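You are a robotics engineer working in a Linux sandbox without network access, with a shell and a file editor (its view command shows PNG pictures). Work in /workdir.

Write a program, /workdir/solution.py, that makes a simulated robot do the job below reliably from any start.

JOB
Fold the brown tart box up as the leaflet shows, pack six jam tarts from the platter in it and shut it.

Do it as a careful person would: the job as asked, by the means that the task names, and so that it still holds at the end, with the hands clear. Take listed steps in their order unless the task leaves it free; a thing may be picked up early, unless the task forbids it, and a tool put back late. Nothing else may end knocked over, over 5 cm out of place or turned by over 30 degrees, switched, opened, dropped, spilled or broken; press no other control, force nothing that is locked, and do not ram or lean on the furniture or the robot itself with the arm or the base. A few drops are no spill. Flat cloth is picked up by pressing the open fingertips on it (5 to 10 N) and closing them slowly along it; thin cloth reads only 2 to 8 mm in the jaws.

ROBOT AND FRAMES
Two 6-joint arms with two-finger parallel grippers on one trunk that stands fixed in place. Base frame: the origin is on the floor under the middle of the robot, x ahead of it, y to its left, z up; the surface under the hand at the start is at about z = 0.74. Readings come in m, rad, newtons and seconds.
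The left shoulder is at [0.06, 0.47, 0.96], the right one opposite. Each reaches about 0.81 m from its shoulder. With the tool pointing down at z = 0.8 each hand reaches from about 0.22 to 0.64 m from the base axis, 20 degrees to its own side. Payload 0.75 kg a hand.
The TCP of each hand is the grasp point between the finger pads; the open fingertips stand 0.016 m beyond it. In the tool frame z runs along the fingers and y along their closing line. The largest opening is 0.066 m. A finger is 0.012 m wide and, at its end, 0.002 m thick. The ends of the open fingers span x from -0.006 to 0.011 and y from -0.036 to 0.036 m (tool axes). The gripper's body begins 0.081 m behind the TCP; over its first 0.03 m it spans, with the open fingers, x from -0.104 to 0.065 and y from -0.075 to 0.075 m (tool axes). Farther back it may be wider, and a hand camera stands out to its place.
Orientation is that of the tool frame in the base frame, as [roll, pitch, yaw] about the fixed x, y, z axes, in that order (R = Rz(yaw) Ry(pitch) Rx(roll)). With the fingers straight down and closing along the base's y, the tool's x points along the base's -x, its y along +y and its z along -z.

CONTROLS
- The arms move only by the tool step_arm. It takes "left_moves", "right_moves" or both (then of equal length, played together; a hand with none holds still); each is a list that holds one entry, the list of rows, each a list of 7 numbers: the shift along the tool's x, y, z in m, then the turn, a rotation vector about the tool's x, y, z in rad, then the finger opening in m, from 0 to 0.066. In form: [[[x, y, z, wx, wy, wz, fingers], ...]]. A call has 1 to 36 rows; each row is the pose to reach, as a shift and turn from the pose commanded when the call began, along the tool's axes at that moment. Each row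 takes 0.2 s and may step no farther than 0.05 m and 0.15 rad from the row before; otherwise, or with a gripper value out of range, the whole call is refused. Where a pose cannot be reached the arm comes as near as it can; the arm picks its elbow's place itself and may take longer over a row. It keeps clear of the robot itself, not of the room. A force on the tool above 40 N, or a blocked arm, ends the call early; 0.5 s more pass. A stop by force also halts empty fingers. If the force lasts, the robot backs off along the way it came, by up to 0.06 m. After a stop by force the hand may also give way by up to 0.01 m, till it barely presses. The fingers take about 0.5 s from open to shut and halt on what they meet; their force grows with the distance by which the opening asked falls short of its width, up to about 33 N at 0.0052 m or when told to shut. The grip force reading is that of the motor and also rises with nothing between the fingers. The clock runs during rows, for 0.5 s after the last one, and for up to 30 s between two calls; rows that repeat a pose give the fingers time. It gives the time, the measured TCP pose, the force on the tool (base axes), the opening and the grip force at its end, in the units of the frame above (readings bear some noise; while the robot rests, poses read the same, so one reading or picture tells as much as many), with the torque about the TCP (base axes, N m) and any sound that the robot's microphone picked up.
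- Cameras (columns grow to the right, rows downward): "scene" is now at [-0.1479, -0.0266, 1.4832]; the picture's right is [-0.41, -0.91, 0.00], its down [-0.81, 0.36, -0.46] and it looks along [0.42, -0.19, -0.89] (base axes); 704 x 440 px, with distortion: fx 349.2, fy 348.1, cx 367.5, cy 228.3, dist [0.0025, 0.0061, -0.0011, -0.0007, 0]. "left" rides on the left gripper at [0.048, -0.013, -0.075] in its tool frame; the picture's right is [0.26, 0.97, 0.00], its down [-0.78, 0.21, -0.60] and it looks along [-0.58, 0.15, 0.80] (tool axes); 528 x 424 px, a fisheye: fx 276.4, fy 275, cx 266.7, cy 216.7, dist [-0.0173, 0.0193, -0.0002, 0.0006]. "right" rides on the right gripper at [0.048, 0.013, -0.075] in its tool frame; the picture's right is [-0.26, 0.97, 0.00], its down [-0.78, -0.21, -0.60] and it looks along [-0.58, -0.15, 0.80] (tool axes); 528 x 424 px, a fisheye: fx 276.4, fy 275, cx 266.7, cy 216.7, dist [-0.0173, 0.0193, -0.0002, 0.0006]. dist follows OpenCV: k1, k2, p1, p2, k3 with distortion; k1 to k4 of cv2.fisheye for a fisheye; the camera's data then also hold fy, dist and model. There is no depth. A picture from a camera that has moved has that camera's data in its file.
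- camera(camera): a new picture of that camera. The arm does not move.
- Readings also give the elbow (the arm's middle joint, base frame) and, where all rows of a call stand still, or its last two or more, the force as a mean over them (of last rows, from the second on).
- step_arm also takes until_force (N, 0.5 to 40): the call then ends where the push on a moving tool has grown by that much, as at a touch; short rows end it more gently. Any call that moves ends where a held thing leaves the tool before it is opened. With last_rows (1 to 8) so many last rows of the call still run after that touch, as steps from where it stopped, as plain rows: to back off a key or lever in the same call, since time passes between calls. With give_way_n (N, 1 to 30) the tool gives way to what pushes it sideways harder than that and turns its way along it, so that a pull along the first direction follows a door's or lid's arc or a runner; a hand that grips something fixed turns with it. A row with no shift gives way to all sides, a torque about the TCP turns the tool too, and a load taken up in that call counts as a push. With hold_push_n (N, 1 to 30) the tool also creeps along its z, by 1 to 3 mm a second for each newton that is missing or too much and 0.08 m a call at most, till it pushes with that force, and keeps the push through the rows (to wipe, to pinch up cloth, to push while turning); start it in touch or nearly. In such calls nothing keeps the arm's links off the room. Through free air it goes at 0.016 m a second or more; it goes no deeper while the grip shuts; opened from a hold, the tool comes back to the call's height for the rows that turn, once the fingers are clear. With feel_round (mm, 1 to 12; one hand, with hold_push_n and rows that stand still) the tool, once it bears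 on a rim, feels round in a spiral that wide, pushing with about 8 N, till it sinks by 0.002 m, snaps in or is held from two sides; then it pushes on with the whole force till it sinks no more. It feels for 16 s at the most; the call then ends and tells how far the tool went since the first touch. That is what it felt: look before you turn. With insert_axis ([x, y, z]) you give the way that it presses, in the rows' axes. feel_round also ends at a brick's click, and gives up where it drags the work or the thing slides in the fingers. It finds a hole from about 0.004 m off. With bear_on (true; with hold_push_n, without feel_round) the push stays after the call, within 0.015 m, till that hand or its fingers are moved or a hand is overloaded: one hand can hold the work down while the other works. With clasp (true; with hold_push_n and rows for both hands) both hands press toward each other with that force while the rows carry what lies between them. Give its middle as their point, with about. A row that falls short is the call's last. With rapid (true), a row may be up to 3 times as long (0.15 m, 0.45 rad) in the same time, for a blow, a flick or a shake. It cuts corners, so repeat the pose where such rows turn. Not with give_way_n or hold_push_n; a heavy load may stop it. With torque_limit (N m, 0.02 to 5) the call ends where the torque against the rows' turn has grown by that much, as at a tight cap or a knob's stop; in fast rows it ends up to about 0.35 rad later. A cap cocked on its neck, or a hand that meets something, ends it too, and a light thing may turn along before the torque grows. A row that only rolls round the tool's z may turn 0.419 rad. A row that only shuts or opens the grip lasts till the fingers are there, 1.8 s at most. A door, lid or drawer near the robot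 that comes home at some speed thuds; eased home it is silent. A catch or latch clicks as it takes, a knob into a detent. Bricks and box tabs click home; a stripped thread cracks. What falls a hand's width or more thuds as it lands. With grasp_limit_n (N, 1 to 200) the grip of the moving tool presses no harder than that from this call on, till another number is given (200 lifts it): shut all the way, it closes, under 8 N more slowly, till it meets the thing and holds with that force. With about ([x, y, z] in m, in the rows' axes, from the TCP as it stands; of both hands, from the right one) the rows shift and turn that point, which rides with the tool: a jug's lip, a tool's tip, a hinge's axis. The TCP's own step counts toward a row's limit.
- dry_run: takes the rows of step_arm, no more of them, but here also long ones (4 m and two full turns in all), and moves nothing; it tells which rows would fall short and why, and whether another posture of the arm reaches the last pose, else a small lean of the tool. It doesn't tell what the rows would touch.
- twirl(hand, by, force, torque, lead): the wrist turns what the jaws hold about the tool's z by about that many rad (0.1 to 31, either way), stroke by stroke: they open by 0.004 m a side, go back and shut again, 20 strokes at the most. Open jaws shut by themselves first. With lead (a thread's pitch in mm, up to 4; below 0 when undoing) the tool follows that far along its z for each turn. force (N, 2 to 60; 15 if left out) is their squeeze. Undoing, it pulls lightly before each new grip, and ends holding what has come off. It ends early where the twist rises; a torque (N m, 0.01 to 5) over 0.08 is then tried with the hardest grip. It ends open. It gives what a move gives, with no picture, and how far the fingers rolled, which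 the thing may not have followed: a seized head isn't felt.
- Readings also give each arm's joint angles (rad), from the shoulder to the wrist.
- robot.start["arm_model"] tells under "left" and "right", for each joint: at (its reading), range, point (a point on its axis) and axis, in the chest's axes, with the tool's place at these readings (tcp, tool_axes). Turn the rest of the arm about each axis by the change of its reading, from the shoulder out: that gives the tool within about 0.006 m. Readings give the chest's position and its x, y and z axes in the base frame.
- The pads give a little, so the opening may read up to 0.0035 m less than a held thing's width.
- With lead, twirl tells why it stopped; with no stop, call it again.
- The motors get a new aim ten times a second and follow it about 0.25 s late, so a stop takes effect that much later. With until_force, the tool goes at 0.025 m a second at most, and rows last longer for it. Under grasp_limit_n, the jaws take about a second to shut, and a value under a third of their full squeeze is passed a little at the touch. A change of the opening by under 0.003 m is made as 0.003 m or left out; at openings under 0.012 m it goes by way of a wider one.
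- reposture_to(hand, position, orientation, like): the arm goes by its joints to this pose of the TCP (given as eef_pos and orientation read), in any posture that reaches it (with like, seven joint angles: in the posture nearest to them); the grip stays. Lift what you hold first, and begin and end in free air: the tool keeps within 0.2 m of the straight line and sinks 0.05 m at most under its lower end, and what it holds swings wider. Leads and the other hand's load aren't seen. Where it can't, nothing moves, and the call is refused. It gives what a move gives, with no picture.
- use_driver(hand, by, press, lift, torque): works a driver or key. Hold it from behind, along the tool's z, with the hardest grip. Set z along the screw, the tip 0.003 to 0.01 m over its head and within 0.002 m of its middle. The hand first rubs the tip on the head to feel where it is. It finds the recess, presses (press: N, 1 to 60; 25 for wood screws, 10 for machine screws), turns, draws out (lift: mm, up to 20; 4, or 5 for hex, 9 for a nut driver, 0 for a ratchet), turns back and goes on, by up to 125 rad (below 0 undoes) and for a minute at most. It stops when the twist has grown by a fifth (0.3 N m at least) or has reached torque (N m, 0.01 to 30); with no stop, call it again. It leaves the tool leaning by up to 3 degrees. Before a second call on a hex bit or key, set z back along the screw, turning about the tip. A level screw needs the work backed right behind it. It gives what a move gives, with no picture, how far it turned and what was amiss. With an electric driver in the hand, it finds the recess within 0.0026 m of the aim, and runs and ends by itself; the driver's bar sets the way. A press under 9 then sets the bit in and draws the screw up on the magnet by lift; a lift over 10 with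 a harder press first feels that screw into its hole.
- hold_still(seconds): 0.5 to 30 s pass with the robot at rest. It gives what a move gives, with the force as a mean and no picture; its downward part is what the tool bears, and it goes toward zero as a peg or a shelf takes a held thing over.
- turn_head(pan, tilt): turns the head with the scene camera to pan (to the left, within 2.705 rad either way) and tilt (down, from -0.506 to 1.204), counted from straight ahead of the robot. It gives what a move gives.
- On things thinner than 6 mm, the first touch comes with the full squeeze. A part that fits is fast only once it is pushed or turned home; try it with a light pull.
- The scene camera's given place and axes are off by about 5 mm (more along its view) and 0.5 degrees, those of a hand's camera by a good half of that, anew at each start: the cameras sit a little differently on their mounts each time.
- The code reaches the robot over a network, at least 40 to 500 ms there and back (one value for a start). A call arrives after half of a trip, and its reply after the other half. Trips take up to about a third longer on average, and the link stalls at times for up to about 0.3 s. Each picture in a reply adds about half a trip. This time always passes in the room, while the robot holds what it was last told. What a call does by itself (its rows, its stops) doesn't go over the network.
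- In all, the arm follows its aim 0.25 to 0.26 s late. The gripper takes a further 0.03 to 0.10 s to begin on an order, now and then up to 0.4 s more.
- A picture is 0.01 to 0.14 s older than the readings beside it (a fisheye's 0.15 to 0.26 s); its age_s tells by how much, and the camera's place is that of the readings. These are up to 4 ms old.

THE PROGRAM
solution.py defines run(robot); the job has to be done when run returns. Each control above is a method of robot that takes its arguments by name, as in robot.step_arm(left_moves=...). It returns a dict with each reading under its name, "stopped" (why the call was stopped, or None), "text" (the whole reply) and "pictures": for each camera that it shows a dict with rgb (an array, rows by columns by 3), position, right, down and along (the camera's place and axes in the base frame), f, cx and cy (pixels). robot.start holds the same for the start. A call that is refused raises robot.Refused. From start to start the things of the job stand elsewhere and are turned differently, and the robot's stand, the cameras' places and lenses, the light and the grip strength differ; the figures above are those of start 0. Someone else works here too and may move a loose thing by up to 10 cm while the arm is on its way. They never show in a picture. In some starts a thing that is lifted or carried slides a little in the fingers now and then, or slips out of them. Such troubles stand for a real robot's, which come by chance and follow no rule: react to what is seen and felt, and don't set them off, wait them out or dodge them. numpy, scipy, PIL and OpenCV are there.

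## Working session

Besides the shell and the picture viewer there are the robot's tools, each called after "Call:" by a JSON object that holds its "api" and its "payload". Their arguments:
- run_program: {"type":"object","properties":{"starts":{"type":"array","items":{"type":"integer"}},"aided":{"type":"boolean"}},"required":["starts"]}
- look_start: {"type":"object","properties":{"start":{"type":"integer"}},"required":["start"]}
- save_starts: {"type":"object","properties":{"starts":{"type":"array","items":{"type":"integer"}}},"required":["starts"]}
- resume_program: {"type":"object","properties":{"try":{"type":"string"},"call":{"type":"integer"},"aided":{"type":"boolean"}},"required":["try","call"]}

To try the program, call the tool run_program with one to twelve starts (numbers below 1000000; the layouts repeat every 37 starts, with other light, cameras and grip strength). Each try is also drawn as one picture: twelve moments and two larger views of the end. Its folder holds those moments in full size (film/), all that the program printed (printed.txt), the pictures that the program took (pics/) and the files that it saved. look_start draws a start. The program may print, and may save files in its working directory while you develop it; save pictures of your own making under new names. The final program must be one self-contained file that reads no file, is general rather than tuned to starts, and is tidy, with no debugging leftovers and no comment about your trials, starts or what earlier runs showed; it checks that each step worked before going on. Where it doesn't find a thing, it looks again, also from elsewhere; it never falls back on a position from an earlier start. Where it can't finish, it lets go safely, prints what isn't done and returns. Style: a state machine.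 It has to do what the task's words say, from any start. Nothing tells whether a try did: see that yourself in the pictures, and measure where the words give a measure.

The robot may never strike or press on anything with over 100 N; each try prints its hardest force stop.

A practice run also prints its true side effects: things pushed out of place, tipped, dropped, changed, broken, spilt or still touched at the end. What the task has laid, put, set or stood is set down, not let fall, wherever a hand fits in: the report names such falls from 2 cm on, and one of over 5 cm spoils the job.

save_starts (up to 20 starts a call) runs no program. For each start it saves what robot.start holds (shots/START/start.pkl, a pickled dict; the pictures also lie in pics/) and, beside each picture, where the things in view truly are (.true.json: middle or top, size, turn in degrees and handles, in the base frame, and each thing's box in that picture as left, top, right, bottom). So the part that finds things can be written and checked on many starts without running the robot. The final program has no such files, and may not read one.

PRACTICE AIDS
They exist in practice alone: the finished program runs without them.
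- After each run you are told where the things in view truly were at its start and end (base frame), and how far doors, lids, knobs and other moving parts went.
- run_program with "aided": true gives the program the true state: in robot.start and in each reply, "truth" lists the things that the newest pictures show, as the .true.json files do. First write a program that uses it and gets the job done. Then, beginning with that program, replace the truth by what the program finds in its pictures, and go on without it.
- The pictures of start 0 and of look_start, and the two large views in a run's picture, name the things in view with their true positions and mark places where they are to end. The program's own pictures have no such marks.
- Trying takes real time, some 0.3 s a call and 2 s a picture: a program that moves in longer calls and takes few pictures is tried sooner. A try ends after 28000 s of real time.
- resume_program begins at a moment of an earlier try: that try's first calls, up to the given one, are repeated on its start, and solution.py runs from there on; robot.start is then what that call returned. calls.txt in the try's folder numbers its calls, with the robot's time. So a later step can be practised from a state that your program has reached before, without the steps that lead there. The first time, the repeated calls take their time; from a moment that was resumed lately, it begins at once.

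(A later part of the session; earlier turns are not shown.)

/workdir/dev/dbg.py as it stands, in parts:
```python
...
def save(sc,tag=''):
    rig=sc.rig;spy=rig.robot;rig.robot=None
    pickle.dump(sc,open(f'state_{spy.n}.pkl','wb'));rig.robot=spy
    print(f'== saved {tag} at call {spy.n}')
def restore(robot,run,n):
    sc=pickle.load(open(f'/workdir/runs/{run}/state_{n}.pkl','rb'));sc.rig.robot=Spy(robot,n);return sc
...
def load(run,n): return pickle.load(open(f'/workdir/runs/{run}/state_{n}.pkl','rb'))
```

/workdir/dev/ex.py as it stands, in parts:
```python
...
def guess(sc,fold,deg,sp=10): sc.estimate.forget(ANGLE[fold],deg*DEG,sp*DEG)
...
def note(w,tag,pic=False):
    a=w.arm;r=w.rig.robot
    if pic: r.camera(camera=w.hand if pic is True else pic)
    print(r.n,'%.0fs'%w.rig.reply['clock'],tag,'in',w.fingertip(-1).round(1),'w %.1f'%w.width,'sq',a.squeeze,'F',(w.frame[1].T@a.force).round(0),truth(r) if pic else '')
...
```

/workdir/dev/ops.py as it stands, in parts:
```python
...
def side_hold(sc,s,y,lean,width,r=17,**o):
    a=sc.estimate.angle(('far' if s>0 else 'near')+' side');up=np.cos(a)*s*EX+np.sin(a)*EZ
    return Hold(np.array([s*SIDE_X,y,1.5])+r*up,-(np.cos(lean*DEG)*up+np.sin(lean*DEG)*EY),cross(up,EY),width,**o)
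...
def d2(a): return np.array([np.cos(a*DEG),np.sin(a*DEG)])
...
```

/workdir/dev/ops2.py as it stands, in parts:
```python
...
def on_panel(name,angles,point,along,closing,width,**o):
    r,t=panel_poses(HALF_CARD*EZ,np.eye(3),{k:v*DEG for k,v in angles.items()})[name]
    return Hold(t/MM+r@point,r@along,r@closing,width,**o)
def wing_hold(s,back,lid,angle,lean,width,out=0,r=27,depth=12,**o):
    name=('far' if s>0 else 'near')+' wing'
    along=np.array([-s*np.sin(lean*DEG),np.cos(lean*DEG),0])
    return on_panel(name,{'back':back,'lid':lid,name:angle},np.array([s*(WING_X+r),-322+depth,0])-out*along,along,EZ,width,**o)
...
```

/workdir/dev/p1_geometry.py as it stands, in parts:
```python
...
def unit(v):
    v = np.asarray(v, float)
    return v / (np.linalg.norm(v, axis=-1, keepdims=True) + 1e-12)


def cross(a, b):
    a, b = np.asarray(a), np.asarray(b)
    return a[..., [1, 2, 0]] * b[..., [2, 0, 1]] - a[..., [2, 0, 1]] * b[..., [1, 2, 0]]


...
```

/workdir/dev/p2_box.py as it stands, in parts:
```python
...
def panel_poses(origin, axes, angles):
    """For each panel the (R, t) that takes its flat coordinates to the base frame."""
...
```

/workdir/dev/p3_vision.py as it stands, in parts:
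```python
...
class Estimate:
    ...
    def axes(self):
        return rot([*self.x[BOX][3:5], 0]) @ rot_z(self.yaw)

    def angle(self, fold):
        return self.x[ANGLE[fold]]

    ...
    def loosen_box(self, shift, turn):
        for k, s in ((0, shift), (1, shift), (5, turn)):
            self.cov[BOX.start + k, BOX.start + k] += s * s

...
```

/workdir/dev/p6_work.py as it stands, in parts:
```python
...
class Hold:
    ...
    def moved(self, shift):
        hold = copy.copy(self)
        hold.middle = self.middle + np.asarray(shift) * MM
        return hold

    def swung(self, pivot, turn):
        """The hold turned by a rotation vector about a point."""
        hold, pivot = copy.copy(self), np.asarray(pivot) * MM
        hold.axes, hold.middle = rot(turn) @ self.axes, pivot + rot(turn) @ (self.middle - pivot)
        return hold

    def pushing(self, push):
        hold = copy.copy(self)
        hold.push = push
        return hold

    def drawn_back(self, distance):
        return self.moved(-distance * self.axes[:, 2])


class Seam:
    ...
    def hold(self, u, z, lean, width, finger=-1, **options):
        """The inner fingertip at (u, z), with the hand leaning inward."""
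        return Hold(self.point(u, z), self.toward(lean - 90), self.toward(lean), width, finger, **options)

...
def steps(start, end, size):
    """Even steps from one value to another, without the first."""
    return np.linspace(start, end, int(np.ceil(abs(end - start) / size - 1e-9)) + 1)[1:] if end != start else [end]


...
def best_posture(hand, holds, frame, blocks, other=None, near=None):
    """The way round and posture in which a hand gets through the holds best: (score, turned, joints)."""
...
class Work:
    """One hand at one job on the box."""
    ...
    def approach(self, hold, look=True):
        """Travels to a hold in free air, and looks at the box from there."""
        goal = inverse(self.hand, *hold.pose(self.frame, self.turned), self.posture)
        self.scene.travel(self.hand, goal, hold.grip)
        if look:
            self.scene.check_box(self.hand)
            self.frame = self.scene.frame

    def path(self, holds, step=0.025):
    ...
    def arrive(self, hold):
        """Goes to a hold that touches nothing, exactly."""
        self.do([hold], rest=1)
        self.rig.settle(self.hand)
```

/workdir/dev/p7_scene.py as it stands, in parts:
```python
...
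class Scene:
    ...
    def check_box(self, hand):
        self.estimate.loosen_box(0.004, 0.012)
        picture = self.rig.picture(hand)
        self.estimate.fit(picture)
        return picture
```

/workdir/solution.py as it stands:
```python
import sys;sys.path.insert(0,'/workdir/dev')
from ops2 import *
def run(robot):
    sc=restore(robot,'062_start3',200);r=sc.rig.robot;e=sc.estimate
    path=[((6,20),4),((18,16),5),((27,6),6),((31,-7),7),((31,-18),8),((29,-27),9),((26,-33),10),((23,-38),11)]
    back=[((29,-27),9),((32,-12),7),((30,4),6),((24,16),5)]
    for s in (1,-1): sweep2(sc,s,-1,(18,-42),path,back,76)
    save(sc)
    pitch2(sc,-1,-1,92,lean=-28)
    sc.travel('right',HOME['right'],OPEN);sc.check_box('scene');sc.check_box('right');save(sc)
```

```bash
cd /workdir; cat >> dev/ops2.py <<'E'
def pitch3(sc,s,most,y=0,lean=8,r=17):
    shut=side_hold(sc,s,y,lean,3,r,grip=0);op=side_hold(sc,s,y,lean,24,r)
    def at(a): return shut.swung((0,BACK_Y,1.5),a*DEG*EX).moved(np.interp(a,(0,15,65,80),(0,3,3,0))*EZ).pushing(np.interp(a,(68,82),(0,22)))
    w=Work(sc,'right',[op.drawn_back(70),op,at(most/2),at(most)])
    w.approach(op.drawn_back(70));w.do([op]+[shut]*4,rest=1);note(w,'grip',True)
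    w.do([at(a) for a in steps(0,most/3,5)],rest=1);note(w,'third','scene')
    w.do([at(a) for a in steps(most/3,most*2/3,5)],rest=1);note(w,'2/3','scene')
    w.do([at(a) for a in steps(most*2/3,most,5)],rest=1);note(w,'most','scene')
    w.do([at(a) for a in steps(most,0,6)],rest=1);note(w,'down','scene')
    w.do([op]*3+[op.drawn_back(70)],rest=2)
    guess(sc,'back',42,10);guess(sc,'lid',0,6);sc.estimate.loosen_box(.008,.03);sc.check_box('right')
E
sed -i "s/    pitch2(sc,-1,-1,92,lean=-28)/    pitch3(sc,1,93)/; s/^    path=/    sc.travel('left',HOME['left'],OPEN)\n    path=/" solution.py
cd dev; python - <<'E'
from ops2 import *
sc=load('062_start3',200)
for y,lean in ((0,8),(0,0),(30,0)):
    op=side_hold(sc,1,y,lean,24)
    at=lambda a: op.swung((0,BACK_Y,1.5),a*DEG*EX)
    print(y,op.axes[:,2]);why('right',[op.drawn_back(70),op,at(45),at(92)],sc.frame,sc.obstacles+[TABLE])
E
```

```text
0 [-0.33 -0.14 -0.93]
right 1 reach 0.626 q4 1.34..2.03 margin [ 2.54 -0.1  -0.1   1.83  0.16  0.63] gaps [88.06 81.56 11.77] 
right 1 reach 0.626 q4 -2.03..-1.34 margin [ 2.54 -0.1  -0.1  -0.02 -0.2   0.89] gaps [88.06 81.56 11.77] 
right -1 reach 0.622 q4 1.34..2.04 margin [ 2.55 -0.1  -0.1   1.83  0.15  0.9 ] gaps [ 88.44 124.24  -4.39] 
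right -1 reach 0.622 q4 -2.04..-1.34 margin [ 2.55 -0.1  -0.1  -0.02 -0.21  0.62] gaps [ 88.44 124.24  -4.39] 
0 [-0.34 -0.   -0.94]
right 1 reach 0.606 q4 1.33..1.97 margin [ 2.58 -0.04 -0.1   1.74  0.22  0.62] gaps [ 97.41 103.65  12.45] 
right 1 reach 0.606 q4 -1.97..-1.33 margin [ 2.58 -0.04 -0.1   0.09 -0.14  0.89] gaps [ 97.41 103.65  12.45] 
right -1 reach 0.602 q4 1.32..1.86 margin [2.6  0.07 0.13 1.75 0.33 0.93] gaps [114.53 138.35 -21.82] 
right -1 reach 0.602 q4 -1.86..-1.32 margin [ 2.6   0.07  0.13  0.08 -0.03  0.61] gaps [114.53 138.35 -21.82] 
30 [-0.34 -0.   -0.94]
right 1 reach 0.622 q4 1.35..1.96 margin [ 2.54 -0.1  -0.1   1.73  0.23  0.65] gaps [88.83 87.6  12.45] 
right 1 reach 0.622 q4 -1.96..-1.35 margin [ 2.54 -0.1  -0.1   0.1  -0.13  0.85] gaps [88.83 87.6  12.45] 
right -1 reach 0.617 q4 1.34..1.97 margin [ 2.55 -0.05 -0.1   1.74  0.22  0.86] gaps [ 96.93 111.7    8.16] 
right -1 reach 0.617 q4 -1.97..-1.34 margin [ 2.55 -0.05 -0.1   0.1  -0.14  0.64] gaps [ 96.93 111.7    8.16] 
```

```bash
cd /workdir; cat >> dev/ops2.py <<'E'
def ear_hold(sc,s,end,lean,width,side=None,r=30,height=18,**o):
    n='far' if s>0 else 'near';ear=n+(' front ear' if end>0 else ' back ear');e=sc.estimate
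    A={n+' side':e.angle(n+' side')/DEG if side is None else side,ear:e.angle(ear)/DEG}
    return on_panel(ear,A,np.array([s*(SIDE_X+height),end*(EAR_Y+r),0]),np.array([-s*np.cos(lean*DEG),-end*np.sin(lean*DEG),0]),EZ,width,**o)
def pitch4(sc,s,most,lean):
    op=ear_hold(sc,s,1,lean,24);shut0=ear_hold(sc,s,1,lean,3,grip=0);shut=ear_hold(sc,s,1,lean,3,side=80,grip=0)
    def at(a): return shut.swung((0,BACK_Y,1.5),a*DEG*EX).moved(np.interp(a,(0,15,65,80),(0,2,2,0))*EZ).pushing(np.interp(a,(68,82),(0,16)))
    w=Work(sc,'right',[op.drawn_back(70),op,at(most/2),at(most)])
    w.approach(op.drawn_back(70));w.do([op]+[shut0]*4,rest=1);note(w,'grip',True)
    w.do([at(a) for a in steps(0,most/3,5)],rest=1);note(w,'third','scene')
    w.do([at(a) for a in steps(most/3,most*2/3,5)],rest=1);note(w,'2/3','scene')
    w.do([at(a) for a in steps(most*2/3,most,5)],rest=1);note(w,'most','scene')
    w.do([at(a) for a in steps(most,0,6)],rest=1);note(w,'down','scene')
    w.do([op]*3+[op.drawn_back(70)],rest=2)
    guess(sc,'back',42,10);guess(sc,'lid',0,6);sc.estimate.loosen_box(.008,.03);sc.check_box('right')
E
cd dev; python - <<'E'
from ops2 import *
sc=load('062_start3',200)
for s,lean in ((1,25),(1,10),(-1,15),(-1,30)):
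    op=ear_hold(sc,s,1,lean,24,side=80)
    at=lambda a: op.swung((0,BACK_Y,1.5),a*DEG*EX)
    print(s,op.axes[:,2],op.middle/MM);why('right',[op.drawn_back(70),op,at(45),at(92)],sc.frame,sc.obstacles+[TABLE])
E
```

```text
1 [ 0.23 -0.17 -0.96] [ 72.47 110.01  24.02]
right 1 reach 0.570 q4 0.60..1.39 margin [ 2.18  0.23  0.58  1.46  0.8  -0.63] gaps [137.32  37.05  21.59] 
right 1 reach 0.570 q4 -1.39..-0.60 margin [ 2.18  0.23  0.58 -1.68  0.44  1.63] gaps [137.32  37.05  21.59] 
right -1 reach 0.572 q4 0.61..1.39 margin [2.19 0.22 0.56 1.46 0.8  1.65] gaps [136.46  39.92  21.59] 
right -1 reach 0.572 q4 -1.39..-0.61 margin [ 2.19  0.22  0.56 -1.68  0.44 -0.62] gaps [136.46  39.92  21.59] 
1 [-0.01 -0.07 -1.  ] [ 72.47 110.01  24.02]
right 1 reach 0.592 q4 0.90..1.62 margin [ 2.3   0.16  0.32  1.6   0.57 -0.57] gaps [127.25  42.78  22.92] 
right 1 reach 0.592 q4 -1.62..-0.90 margin [ 2.3   0.16  0.32 -1.55  0.21  1.81] gaps [127.25  42.78  22.92] 
right -1 reach 0.595 q4 0.91..1.62 margin [2.32 0.14 0.27 1.59 0.57 1.82] gaps [124.8   44.92  22.92] 
right -1 reach 0.595 q4 -1.62..-0.91 margin [ 2.32  0.14  0.27 -1.55  0.21 -0.56] gaps [124.8   44.92  22.92] 
-1 [-0.06 -0.11 -0.99] [-72.75 110.67  23.96]
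right 1 reach 0.522 q4 0.71..1.60 margin [ 2.1   0.46  0.64  1.66  0.59 -1.64] gaps [57.7  78.97 22.36] 
right 1 reach 0.522 q4 -1.60..-0.71 margin [ 2.1   0.46  0.64 -0.09  0.23  1.5 ] gaps [57.7  78.97 22.36] 
right -1 reach 0.529 q4 0.73..1.61 margin [2.11 0.43 0.67 1.67 0.58 1.52] gaps [102.51  84.63  22.36] 
right -1 reach 0.529 q4 -1.61..-0.73 margin [ 2.11  0.43  0.67 -1.47  0.22 -1.62] gaps [102.51  84.63  22.36] 
-1 [-0.3  -0.21 -0.93] [-72.75 110.67  23.96]
right 1 reach 0.580 q4 1.07..1.75 margin [ 2.16  0.26  0.48  1.9   0.44 -1.49] gaps [88.15 52.41 21.05] 
right 1 reach 0.580 q4 -1.75..-1.07 margin [2.16 0.26 0.48 0.04 0.08 1.65] gaps [88.15 52.41 21.05] 
right -1 reach 0.586 q4 1.08..1.78 margin [2.17 0.22 0.41 1.9  0.41 1.67] gaps [127.63  48.63  21.05] 
right -1 reach 0.586 q4 -1.78..-1.08 margin [ 2.17  0.22  0.41  0.04  0.05 -1.47] gaps [127.63  48.63  21.05] 
```

```bash
cd /workdir; sed -i "s/    pitch3(sc,1,93)/    pitch4(sc,-1,92,12)/" solution.py; cat solution.py
```

```text
import sys;sys.path.insert(0,'/workdir/dev')
from ops2 import *
def run(robot):
    sc=restore(robot,'062_start3',200);r=sc.rig.robot;e=sc.estimate
    sc.travel('left',HOME['left'],OPEN)
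    path=[((6,20),4),((18,16),5),((27,6),6),((31,-7),7),((31,-18),8),((29,-27),9),((26,-33),10),((23,-38),11)]
    back=[((29,-27),9),((32,-12),7),((30,4),6),((24,16),5)]
    for s in (1,-1): sweep2(sc,s,-1,(18,-42),path,back,76)
    save(sc)
    pitch4(sc,-1,92,12)
    sc.travel('right',HOME['right'],OPEN);sc.check_box('scene');sc.check_box('right');save(sc)
```

Call:
{"api": "resume_program", "payload": {"try": "062_start3", "call": 200, "aided": true}}

```text
start 3: the program ran to its end; ended at 382 s after 42 calls; force stops 0; side effects: none; picture: runs/085_start3/film.png
truly, at the start (base frame, m): brown tart box middle [0.439, -0.214, 0.742], turned 173.0 degrees; jam tart middle [0.573, 0.11, 0.761], turned 18.0 degrees; brown tart box inside top [0.438, -0.215, 0.743], turned 173.0 degrees; jam tart middle [0.577, 0.196, 0.761], turned 42.0 degrees; jam tart middle [0.566, 0.018, 0.761], turned 32.0 degrees; jam tart middle [0.491, 0.204, 0.761], turned 78.0 degrees; jam tart middle [0.486, 0.11, 0.761], turned 1.0 degrees; jam tart middle [0.483, 0.027, 0.761], turned 43.0 degrees; brown tart box front wall middle [0.454, -0.091, 0.742], turned to -0.1 degrees (shut 90.0, open 0.0); brown tart box right front ear middle [0.338, -0.074, 0.742], turned to 0.0 degrees (shut 90.0, open 0.0); brown tart box wall top middle [0.458, -0.067, 0.742], turned to -0.0 degrees (shut 90.0, open 0.0); brown tart box right side middle [0.321, -0.198, 0.742], turned to 0.0 degrees (shut 90.0, open 0.0); brown tart box inner wall middle [0.461, -0.042, 0.742], turned to -0.0 degrees (shut 90.0, open 0.0); brown tart box left front ear middle [0.572, -0.104, 0.742], turned to 0.0 degrees (shut 90.0, open 0.0); brown tart box left side middle [0.556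, -0.229, 0.742], turned to 0.0 degrees (shut 90.0, open 0.0); platter middle [0.529, 0.111, 0.745], turned -3.0 degrees
truly, at the end (base frame, m): brown tart box middle [0.409, -0.187, 0.741], turned 177.0 degrees; jam tart middle [0.574, 0.112, 0.761], turned 18.0 degrees; brown tart box inside top [0.408, -0.189, 0.743], turned 177.0 degrees; jam tart middle [0.579, 0.198, 0.761], turned 41.0 degrees; jam tart middle [0.566, 0.021, 0.761], turned 31.0 degrees; jam tart middle [0.492, 0.207, 0.761], turned 77.0 degrees; jam tart middle [0.487, 0.114, 0.761], turned 1.0 degrees; jam tart middle [0.483, 0.03, 0.761], turned 43.0 degrees; brown tart box lid flap middle [0.391, -0.516, 0.853], turned to 0.0 degrees (shut 90.0, open 0.0); brown tart box right lid wing middle [0.288, -0.41, 0.805], turned to 0.7 degrees (shut 90.0, open 0.0); brown tart box lid middle [0.396, -0.414, 0.804], turned to -1.4 degrees (shut 90.0, open 0.0); brown tart box left lid wing middle [0.505, -0.422, 0.805], turned to 0.1 degrees (shut 90.0, open 0.0); brown tart box right back ear middle [0.323, -0.287, 0.769], turned to 76.8 degrees (shut 90.0, open 0.0); brown tart box back wall middle [0.402, -0.308, 0.751], turned to 27.3 degrees (shut 90.0, open 0.0); brown tart box left back ear middle [0.487, -0.294, 0.771], turned to 79.7 degrees (shut 90.0, open 0.0); brown tart box right side middle [0.306, -0.182, 0.762], turned to 73.3 degrees (shut 90.0, open 0.0)
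truly, parts that move: brown tart box front wall turns from 90 (shut) to 0 (open) degrees: -0.1 at the start, -0.1 to 54 on the way, 13.6 at the end; brown tart box right front ear turns from 90 (shut) to 0 (open) degrees: 0 at the start, -0.9 to 127.2 on the way, 67.1 at the end; brown tart box wall top turns from 90 (shut) to 0 (open) degrees: -0 at the start, -0 to 11.7 on the way, 1 at the end; brown tart box right side turns from 90 (shut) to 0 (open) degrees: 0 at the start, 0 to 135 on the way, 73.3 at the end; brown tart box inner wall turns from 90 (shut) to 0 (open) degrees: -0 at the start, -0 to 131.7 on the way, 68.2 at the end; brown tart box left front ear turns from 90 (shut) to 0 (open) degrees: 0 at the start, -6.8 to 126.9 on the way, 66.9 at the end; brown tart box left side turns from 90 (shut) to 0 (open) degrees: 0 at the start, -0.1 to 139.4 on the way, 65.1 at the end; brown tart box back wall turns from 90 (shut) to 0 (open) degrees: 0 at the start, 0 to 27.3 on the way, 27.3 at the end
r': 65.2, 'far side': 69.9, 'far front ear': 66.8, 'far back ear': 77.7, 'near side': 70.0, 'near front ear': 65.4, 'near back ear': 76.4} | near front ear=66.5 inner=68.2 top=1.0 front=13.6 near side=69.0 far front ear=66.9 near back ear=77.4 far side=65.1 box=[0.406, -0.192] -5.0 tilt 0
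229 361s grip in [-76.8 110.8  27.2] w 1.8 sq 33.0 F [-1.  1.  6.] near front ear=65.8 front=13.6 inner=68.2 top=1.0 near side=69.0 far front ear=66.9 far side=65.1 near back ear=77.3 box=[0.406, -0.193] -5.0 tilt 0
231 364s third in [-72.9  70.1 130.5] w 2.0 sq 33.4 F [ 2.  3. -1.] near front ear=67.2 front=13.6 inner=68.2 top=1.0 near side=77.7 far front ear=66.9 far side=65.1 near back ear=77.0 box=[0.405, -0.208] -4.0 tilt 28
233 367s 2/3 in [-72.5 -18.8 202.1] w 2.0 sq 33.0 F [2. 1. 1.] near front ear=67.4 front=13.6 inner=68.2 top=1.0 near side=76.3 far front ear=66.9 far side=65.1 near back ear=76.7 box=[0.402, -0.247] -3.0 tilt 58
235 369s most in [ -72.2 -130.8  213.1] w 2.0 sq 33.1 F [ 1. -1. 10.] near front ear=69.2 front=13.6 inner=68.2 top=1.0 near side=73.8 far front ear=66.9 far side=65.1 near back ear=89.2 box=[0.396, -0.294] -1.0 tilt 89
237 374s down in [-73.  112.4  23.6] w 1.8 sq 33.5 F [-2. -4.  0.] near front ear=68.4 front=13.6 inner=68.2 top=1.0 near side=79.9 far front ear=66.9 far side=65.1 near back ear=76.8 box=[0.409, -0.187] -3.0 tilt 0
   look 239 0.70 [ 411.26 -183.32] -3.2 {'front': 16.1, 'top': 2.6, 'inner': 64.0, 'back': 26.8, 'lid': -0.6, 'far side': 69.7, 'far front ear': 66.8, 'far back ear': 77.8, 'near side': 70.0, 'near front ear': 65.4, 'near back ear': 76.5} | near front ear=67.1 inner=68.2 top=1.0 front=13.6 near side=73.3 far front ear=66.9 near back ear=76.8 far side=65.1 box=[0.409, -0.187] -3.0 tilt 0
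   look 241 0.76 [ 409.51 -182.71] -3.1 {'front': 16.1, 'top': 3.1, 'inner': 63.5, 'back': 26.2, 'lid': 0.4, 'far side': 69.7, 'far front ear': 66.8, 'far back ear': 77.7, 'near side': 70.0, 'near front ear': 65.5, 'near back ear': 76.6} | near wing=0.7 lid=-1.4 near back ear=76.8 back=27.3 far back ear=79.7 near side=73.3 box=[0.409, -0.187] -3.0 tilt 0
   look 242 0.81 [ 411.   -185.82] -3.1 {'front': 16.1, 'top': 3.1, 'inner': 63.5, 'back': 26.9, 'lid': -0.4, 'far side': 69.6, 'far front ear': 66.8, 'far back ear': 77.8, 'near side': 70.0, 'near front ear': 65.5, 'near back ear': 76.5} | near wing=0.7 lid=-1.4 near back ear=76.8 back=27.3 far back ear=79.7 near side=73.3 box=[0.409, -0.187] -3.0 tilt 0
== saved  at call 242
```

```bash
cd /workdir; grep -E "end in" runs/085_start3/printed.txt | cut -c1-250; cat >> dev/ops2.py <<'E'
def press_hold(z,push=0,x=-40,u=14,out=28,side=15):
    along=-unit(np.array([-np.tan(side*DEG),np.tan(out*DEG),1]))
    return Hold((x,FRONT_Y+u,z),along,EX,30,push=push)
def twist_wing(sc,s,lean,most,up,lid=None):
    e=sc.estimate;n=('far' if s>0 else 'near')+' wing'
    b,l,a0=[e.angle(k)/DEG for k in ('back','lid',n)];lid=l if lid is None else lid
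    def G(b,l,a,**o): return wing_hold(s,b,l,a,lean,3,grip=0,**o)
    op=wing_hold(s,b,l,a0,lean,28)
    w=Work(sc,'right',[op.drawn_back(50),op]+[G(up,lid,a) for a in np.linspace(a0,most,6)])
    w.approach(op.drawn_back(50))
    b,l,a0=[e.angle(k)/DEG for k in ('back','lid',n)];op=wing_hold(s,b,l,a0,lean,28)
    w.arrive(op);note(w,'open',True)
    w.do([G(b,l,a0)]*4,rest=1);note(w,'grip',True)
    w.do([G(b+(up-b)*t,l+(lid-l)*t,a0) for t in np.linspace(0,1,9)[1:]],rest=1);note(w,'up',True)
    last=a0
    for m in (90,130,140,most):
        w.do([G(up,lid,a) for a in steps(last,m,6)],rest=1);note(w,str(m),True);last=m
    w.do([G(up,lid,a) for a in steps(most,80,7)],rest=1);note(w,'80',True)
    w.do([G(up+(b-up)*t,lid+(l-lid)*t,80) for t in np.linspace(0,1,9)[1:]])
    op=wing_hold(s,b,l,80,lean,28)
    w.do([op]*3+[op.drawn_back(50)],rest=2)
    guess(sc,n,80,6);guess(sc,'back',b,6);guess(sc,'lid',l,6);sc.check_box('right')
E
cd dev; python - <<'E'
from ops2 import *
sc=load('085_start3',242)
for s in (1,-1):
  for lean in (10,20,30):
    for up in (45,70):
        H=[wing_hold(s,27,0,0,lean,28,50),wing_hold(s,27,0,0,lean,28)]+[wing_hold(s,up,0,a,lean,3) for a in (0,30,60,90,120,152)]
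        b=best_posture('right',H,sc.frame,sc.obstacles+[TABLE]);print(s,lean,up,b and (round(b[0],2),b[1]))
why('left',[press_hold(70),press_hold(4)],sc.frame,sc.obstacles+[TABLE])
E
```

```text
211 333s end in [ 75.6 -61.    3.3] w 5.0 sq 0.0 F [-6. -6. 21.] far back ear=150.8 far side=65.5 far front ear=67.1 near back ear=61.9 near side=69.5 front=13.6 box=[0.402, -0.203] -6.0 tilt 0
223 351s end in [-73.8 -68.    3.6] w 4.7 sq 0.0 F [-0. -6. 24.] near back ear=144.2 near side=69.2 far back ear=80.3 near front ear=66.5 far side=65.1 box=[0.408, -0.202] -5.0 tilt 0
1 10 45 (np.float64(0.56), -1)
1 10 70 (np.float64(0.53), 1)
1 20 45 (np.float64(0.38), -1)
1 20 70 None
1 30 45 None
1 30 70 None
-1 10 45 (np.float64(0.36), 1)
-1 10 70 (np.float64(0.32), 1)
-1 20 45 None
-1 20 70 None
-1 30 45 None
-1 30 70 None
left 1 reach 0.520 q4 0.44..0.57 margin [2.03 0.33 0.98 2.88 1.62 2.36] gaps [93.29 37.47 -2.08] 
left 1 reach 0.520 q4 -0.57..-0.44 margin [2.03 0.33 0.98 0.04 1.26 0.55] gaps [93.29 37.47 -2.08] 
left -1 reach 0.513 q4 0.42..0.54 margin [2.04 0.34 1.02 2.86 1.65 0.58] gaps [93.36 35.28 -2.08] 
left -1 reach 0.513 q4 -0.54..-0.42 margin [2.04 0.34 1.02 0.06 1.29 2.34] gaps [93.36 35.28 -2.08] 
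```

```bash
cd /workdir
cat >> dev/ops2.py <<'E'
def now(sc): return {k:sc.estimate.angle(k)/DEG for k in FOLDS}
def between(A,B,size=6):
    n=max(1,int(np.ceil(sum(abs(B[k]-A[k]) for k in B)/size)))
    return [{**A,**{k:A[k]+(B[k]-A[k])*i/n for k in B}} for i in range(1,n+1)]
def vee_hold(sc,s,side,angle,extra=0,r=34,d=34,height=26):
    n='far' if s>0 else 'near'
    P=panel_poses(HALF_CARD*EZ,np.eye(3),{n+' side':side*DEG,n+' back ear':angle*DEG})
    def at(name,y): return P[name][1]/MM+P[name][0]@[s*(SIDE_X+height),y,-1.5]
    a,b=at(n+' side',-EAR_Y+d),at(n+' back ear',-EAR_Y-r)
    up=P[n+' side'][0]@[s,0,0];apex=at(n+' side',-EAR_Y);c=unit(b-a)
    across=cross(up,c);across*=np.sign(across@(apex-a))
    return Hold((a+b)/2+10*across,-up,c,min(66,np.linalg.norm(b-a)+extra))
def squeeze_ear(sc,s,most=163):
    n='far' if s>0 else 'near';e=sc.estimate
    def H(a,x=0): return vee_hold(sc,s,min(85,now(sc)[n+' side']+5),a,x)
    a0=now(sc)[n+' back ear']
    w=Work(sc,'right',[H(a0,12).drawn_back(55),H(a0,12),H(120),H(most)])
    w.approach(H(a0,12).drawn_back(55));a0=now(sc)[n+' back ear'];w.arrive(H(a0,12));note(w,'in',True)
    w.do([H(a,-2) for a in steps(a0,115,5)],rest=1);note(w,'115',True)
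    w.do([H(a,np.interp(a,(140,most),(-2,0))) for a in steps(115,most,5)],rest=2);note(w,'most',True)
    w.do([H(a) for a in steps(most,85,8)]+[H(85,14),H(85,14).drawn_back(55)],rest=1)
    guess(sc,n+' back ear',88,5);guess(sc,n+' side',now(sc)[n+' side'],3);e.loosen_box(.005,.02);sc.check_box('right')
def fold_held(sc,panel,point,along,keys,show=True):
    def G(A,width=3,grip=0): return on_panel(panel,A,np.array(point,float),np.array(along,float),EZ,width,grip=grip)
    def plan(A):
        out=[]
        for k in keys: out.append(between(A,k));A=out[-1][-1]
        return out
    A=now(sc);op=G(A,28,28)
    w=Work(sc,'right',[op.drawn_back(50),op]+[G(B) for leg in plan(A) for B in leg[::-4][::-1]])
    w.approach(op.drawn_back(50));A=now(sc);op=G(A,28,28)
    w.arrive(op);note(w,'open',True)
    w.do([G(A)]*4,rest=1);note(w,'grip',True)
    for leg,k in zip(plan(A),keys):
        w.do([G(B) for B in leg],rest=1);note(w,str(k),True)
    B=leg[-1];op=G(B,28,28)
    w.do([op]*3+[op.drawn_back(50)],rest=2)
    for k in set().union(*keys): guess(sc,k,B[k],7)
    sc.estimate.loosen_box(.004,.015);sc.check_box('right')
def twist(sc,s,lean=10,most=130,up=45):
    n=('far' if s>0 else 'near')+' wing';b=now(sc)['back']
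    fold_held(sc,n,(s*(WING_X+26),-310,0),(-s*np.sin(lean*DEG),np.cos(lean*DEG),0),[{'back':up},{n:70},{n:most},{n:70},{'back':b}])
def press_over2(sc,seam,length,angle,most,rho=25,inset=40):
    P=np.array([-inset,3.])
    def at(a,push=PIN,z=3.5,extra=0):
        tip=rho*d2(a)+1.5*d2(a-90)+[0,1.5]-P
        lean=np.degrees(np.arctan2(tip[1],tip[0]));lean=min(lean,np.interp(a,(70,120),(4,36)))
        E=length*d2(a)+1.5*d2(a-90)+[0,1.5]-P
        wd=E@d2(lean) if a<90+lean else tip@d2(lean)
        return seam.hold(-inset,z,lean,min(66,wd+extra),push=push)
    w=Work(sc,'right',[at(angle,0,75,9),at(angle,extra=9),at(120),at(most)])
    w.approach(at(angle,0,75,9));w.arrive(at(angle,0,8,9));note(w,'in',True)
    w.do([at(angle,0,4,9)]+[at(angle,extra=9)]*2+[at(a) for a in steps(angle,125,5)],rest=1);note(w,'125',True)
    w.do([at(a) for a in steps(125,most,4)],rest=2);note(w,'most',True)
    w.do([at(a) for a in steps(most,85,7)]+[at(85,PIN/2,extra=9),at(85,0,6,9),at(85,0,75,9)],rest=1)
E
cat > solution.py <<'E'
import sys;sys.path.insert(0,'/workdir/dev')
from ops2 import *
def run(robot):
    sc=restore(robot,'085_start3',242);r=sc.rig.robot;e=sc.estimate
    guess(sc,'far side',65,3);guess(sc,'near side',73,3)
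    for s in (1,-1): squeeze_ear(sc,s)
    save(sc)
    L=Work(sc,'left',[press_hold(80),press_hold(6)])
    L.approach(press_hold(80),look=False);L.do([press_hold(20),press_hold(6)]+[press_hold(4,PIN)]*3,rest=1);note(L,'press',True)
    guess(sc,'front',0,3)
    twist(sc,1);save(sc)
    twist(sc,-1);save(sc)
E
cd dev; python - <<'E'
from ops2 import *
sc=load('085_start3',242)
for s in (1,-1):
    H=[vee_hold(sc,s,75,77,12).drawn_back(55)]+[vee_hold(sc,s,75,a) for a in (77,120,163)]
    print([(h.middle/MM,h.width/MM) for h in H]);print(best_posture('right',H,sc.frame,sc.obstacles+[TABLE]))
E
```

```text
[(array([109.91, -91.98,  81.76]), 66.0), (array([ 95.68, -91.98,  28.64]), np.float64(55.084898575877)), (array([ 94.2 , -82.01,  29.03]), np.float64(36.59807621135329)), (array([ 99.89, -75.05,  27.51]), np.float64(13.018087546899263))]
(np.float64(0.46998903571167505), -1, array([0.34, 0.82, 1.06, 0.1 , 1.5 , 1.05]))
[(array([-109.91,  -91.98,   81.76]), 66.0), (array([-95.68, -91.98,  28.64]), np.float64(55.084898575877)), (array([-94.2 , -82.01,  29.03]), np.float64(36.59807621135329)), (array([-99.89, -75.05,  27.51]), np.float64(13.018087546899263))]
(np.float64(0.4295068565521317), -1, array([ 0.84,  0.06,  2.36, -0.37,  0.59,  0.52]))
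```

```bash
cd /workdir && cat solution.py && wc -l dev/*.py && ls runs | tail -5
```

```text
import sys;sys.path.insert(0,'/workdir/dev')
from ops2 import *
def run(robot):
    sc=restore(robot,'085_start3',242);r=sc.rig.robot;e=sc.estimate
    guess(sc,'far side',65,3);guess(sc,'near side',73,3)
    for s in (1,-1): squeeze_ear(sc,s)
    save(sc)
    L=Work(sc,'left',[press_hold(80),press_hold(6)])
    L.approach(press_hold(80),look=False);L.do([press_hold(20),press_hold(6)]+[press_hold(4,PIN)]*3,rest=1);note(L,'press',True)
    guess(sc,'front',0,3)
    twist(sc,1);save(sc)
    twist(sc,-1);save(sc)
    32 dev/ba.py
    83 dev/ba2.py
    29 dev/base.py
    25 dev/cam.py
    40 dev/dbg.py
    36 dev/ex.py
    55 dev/fit0.py
    26 dev/kin.py
    13 dev/lib.py
    12 dev/mont.py
   325 dev/ops.py
   154 dev/ops2.py
   125 dev/p1_geometry.py
   115 dev/p2_box.py
   317 dev/p3_vision.py
   206 dev/p4_motion.py
    97 dev/p5_room.py
   146 dev/p6_work.py
    34 dev/p7_scene.py
  1870 total
081_start3
082_start3
083_start3
084_start3
085_start3
```

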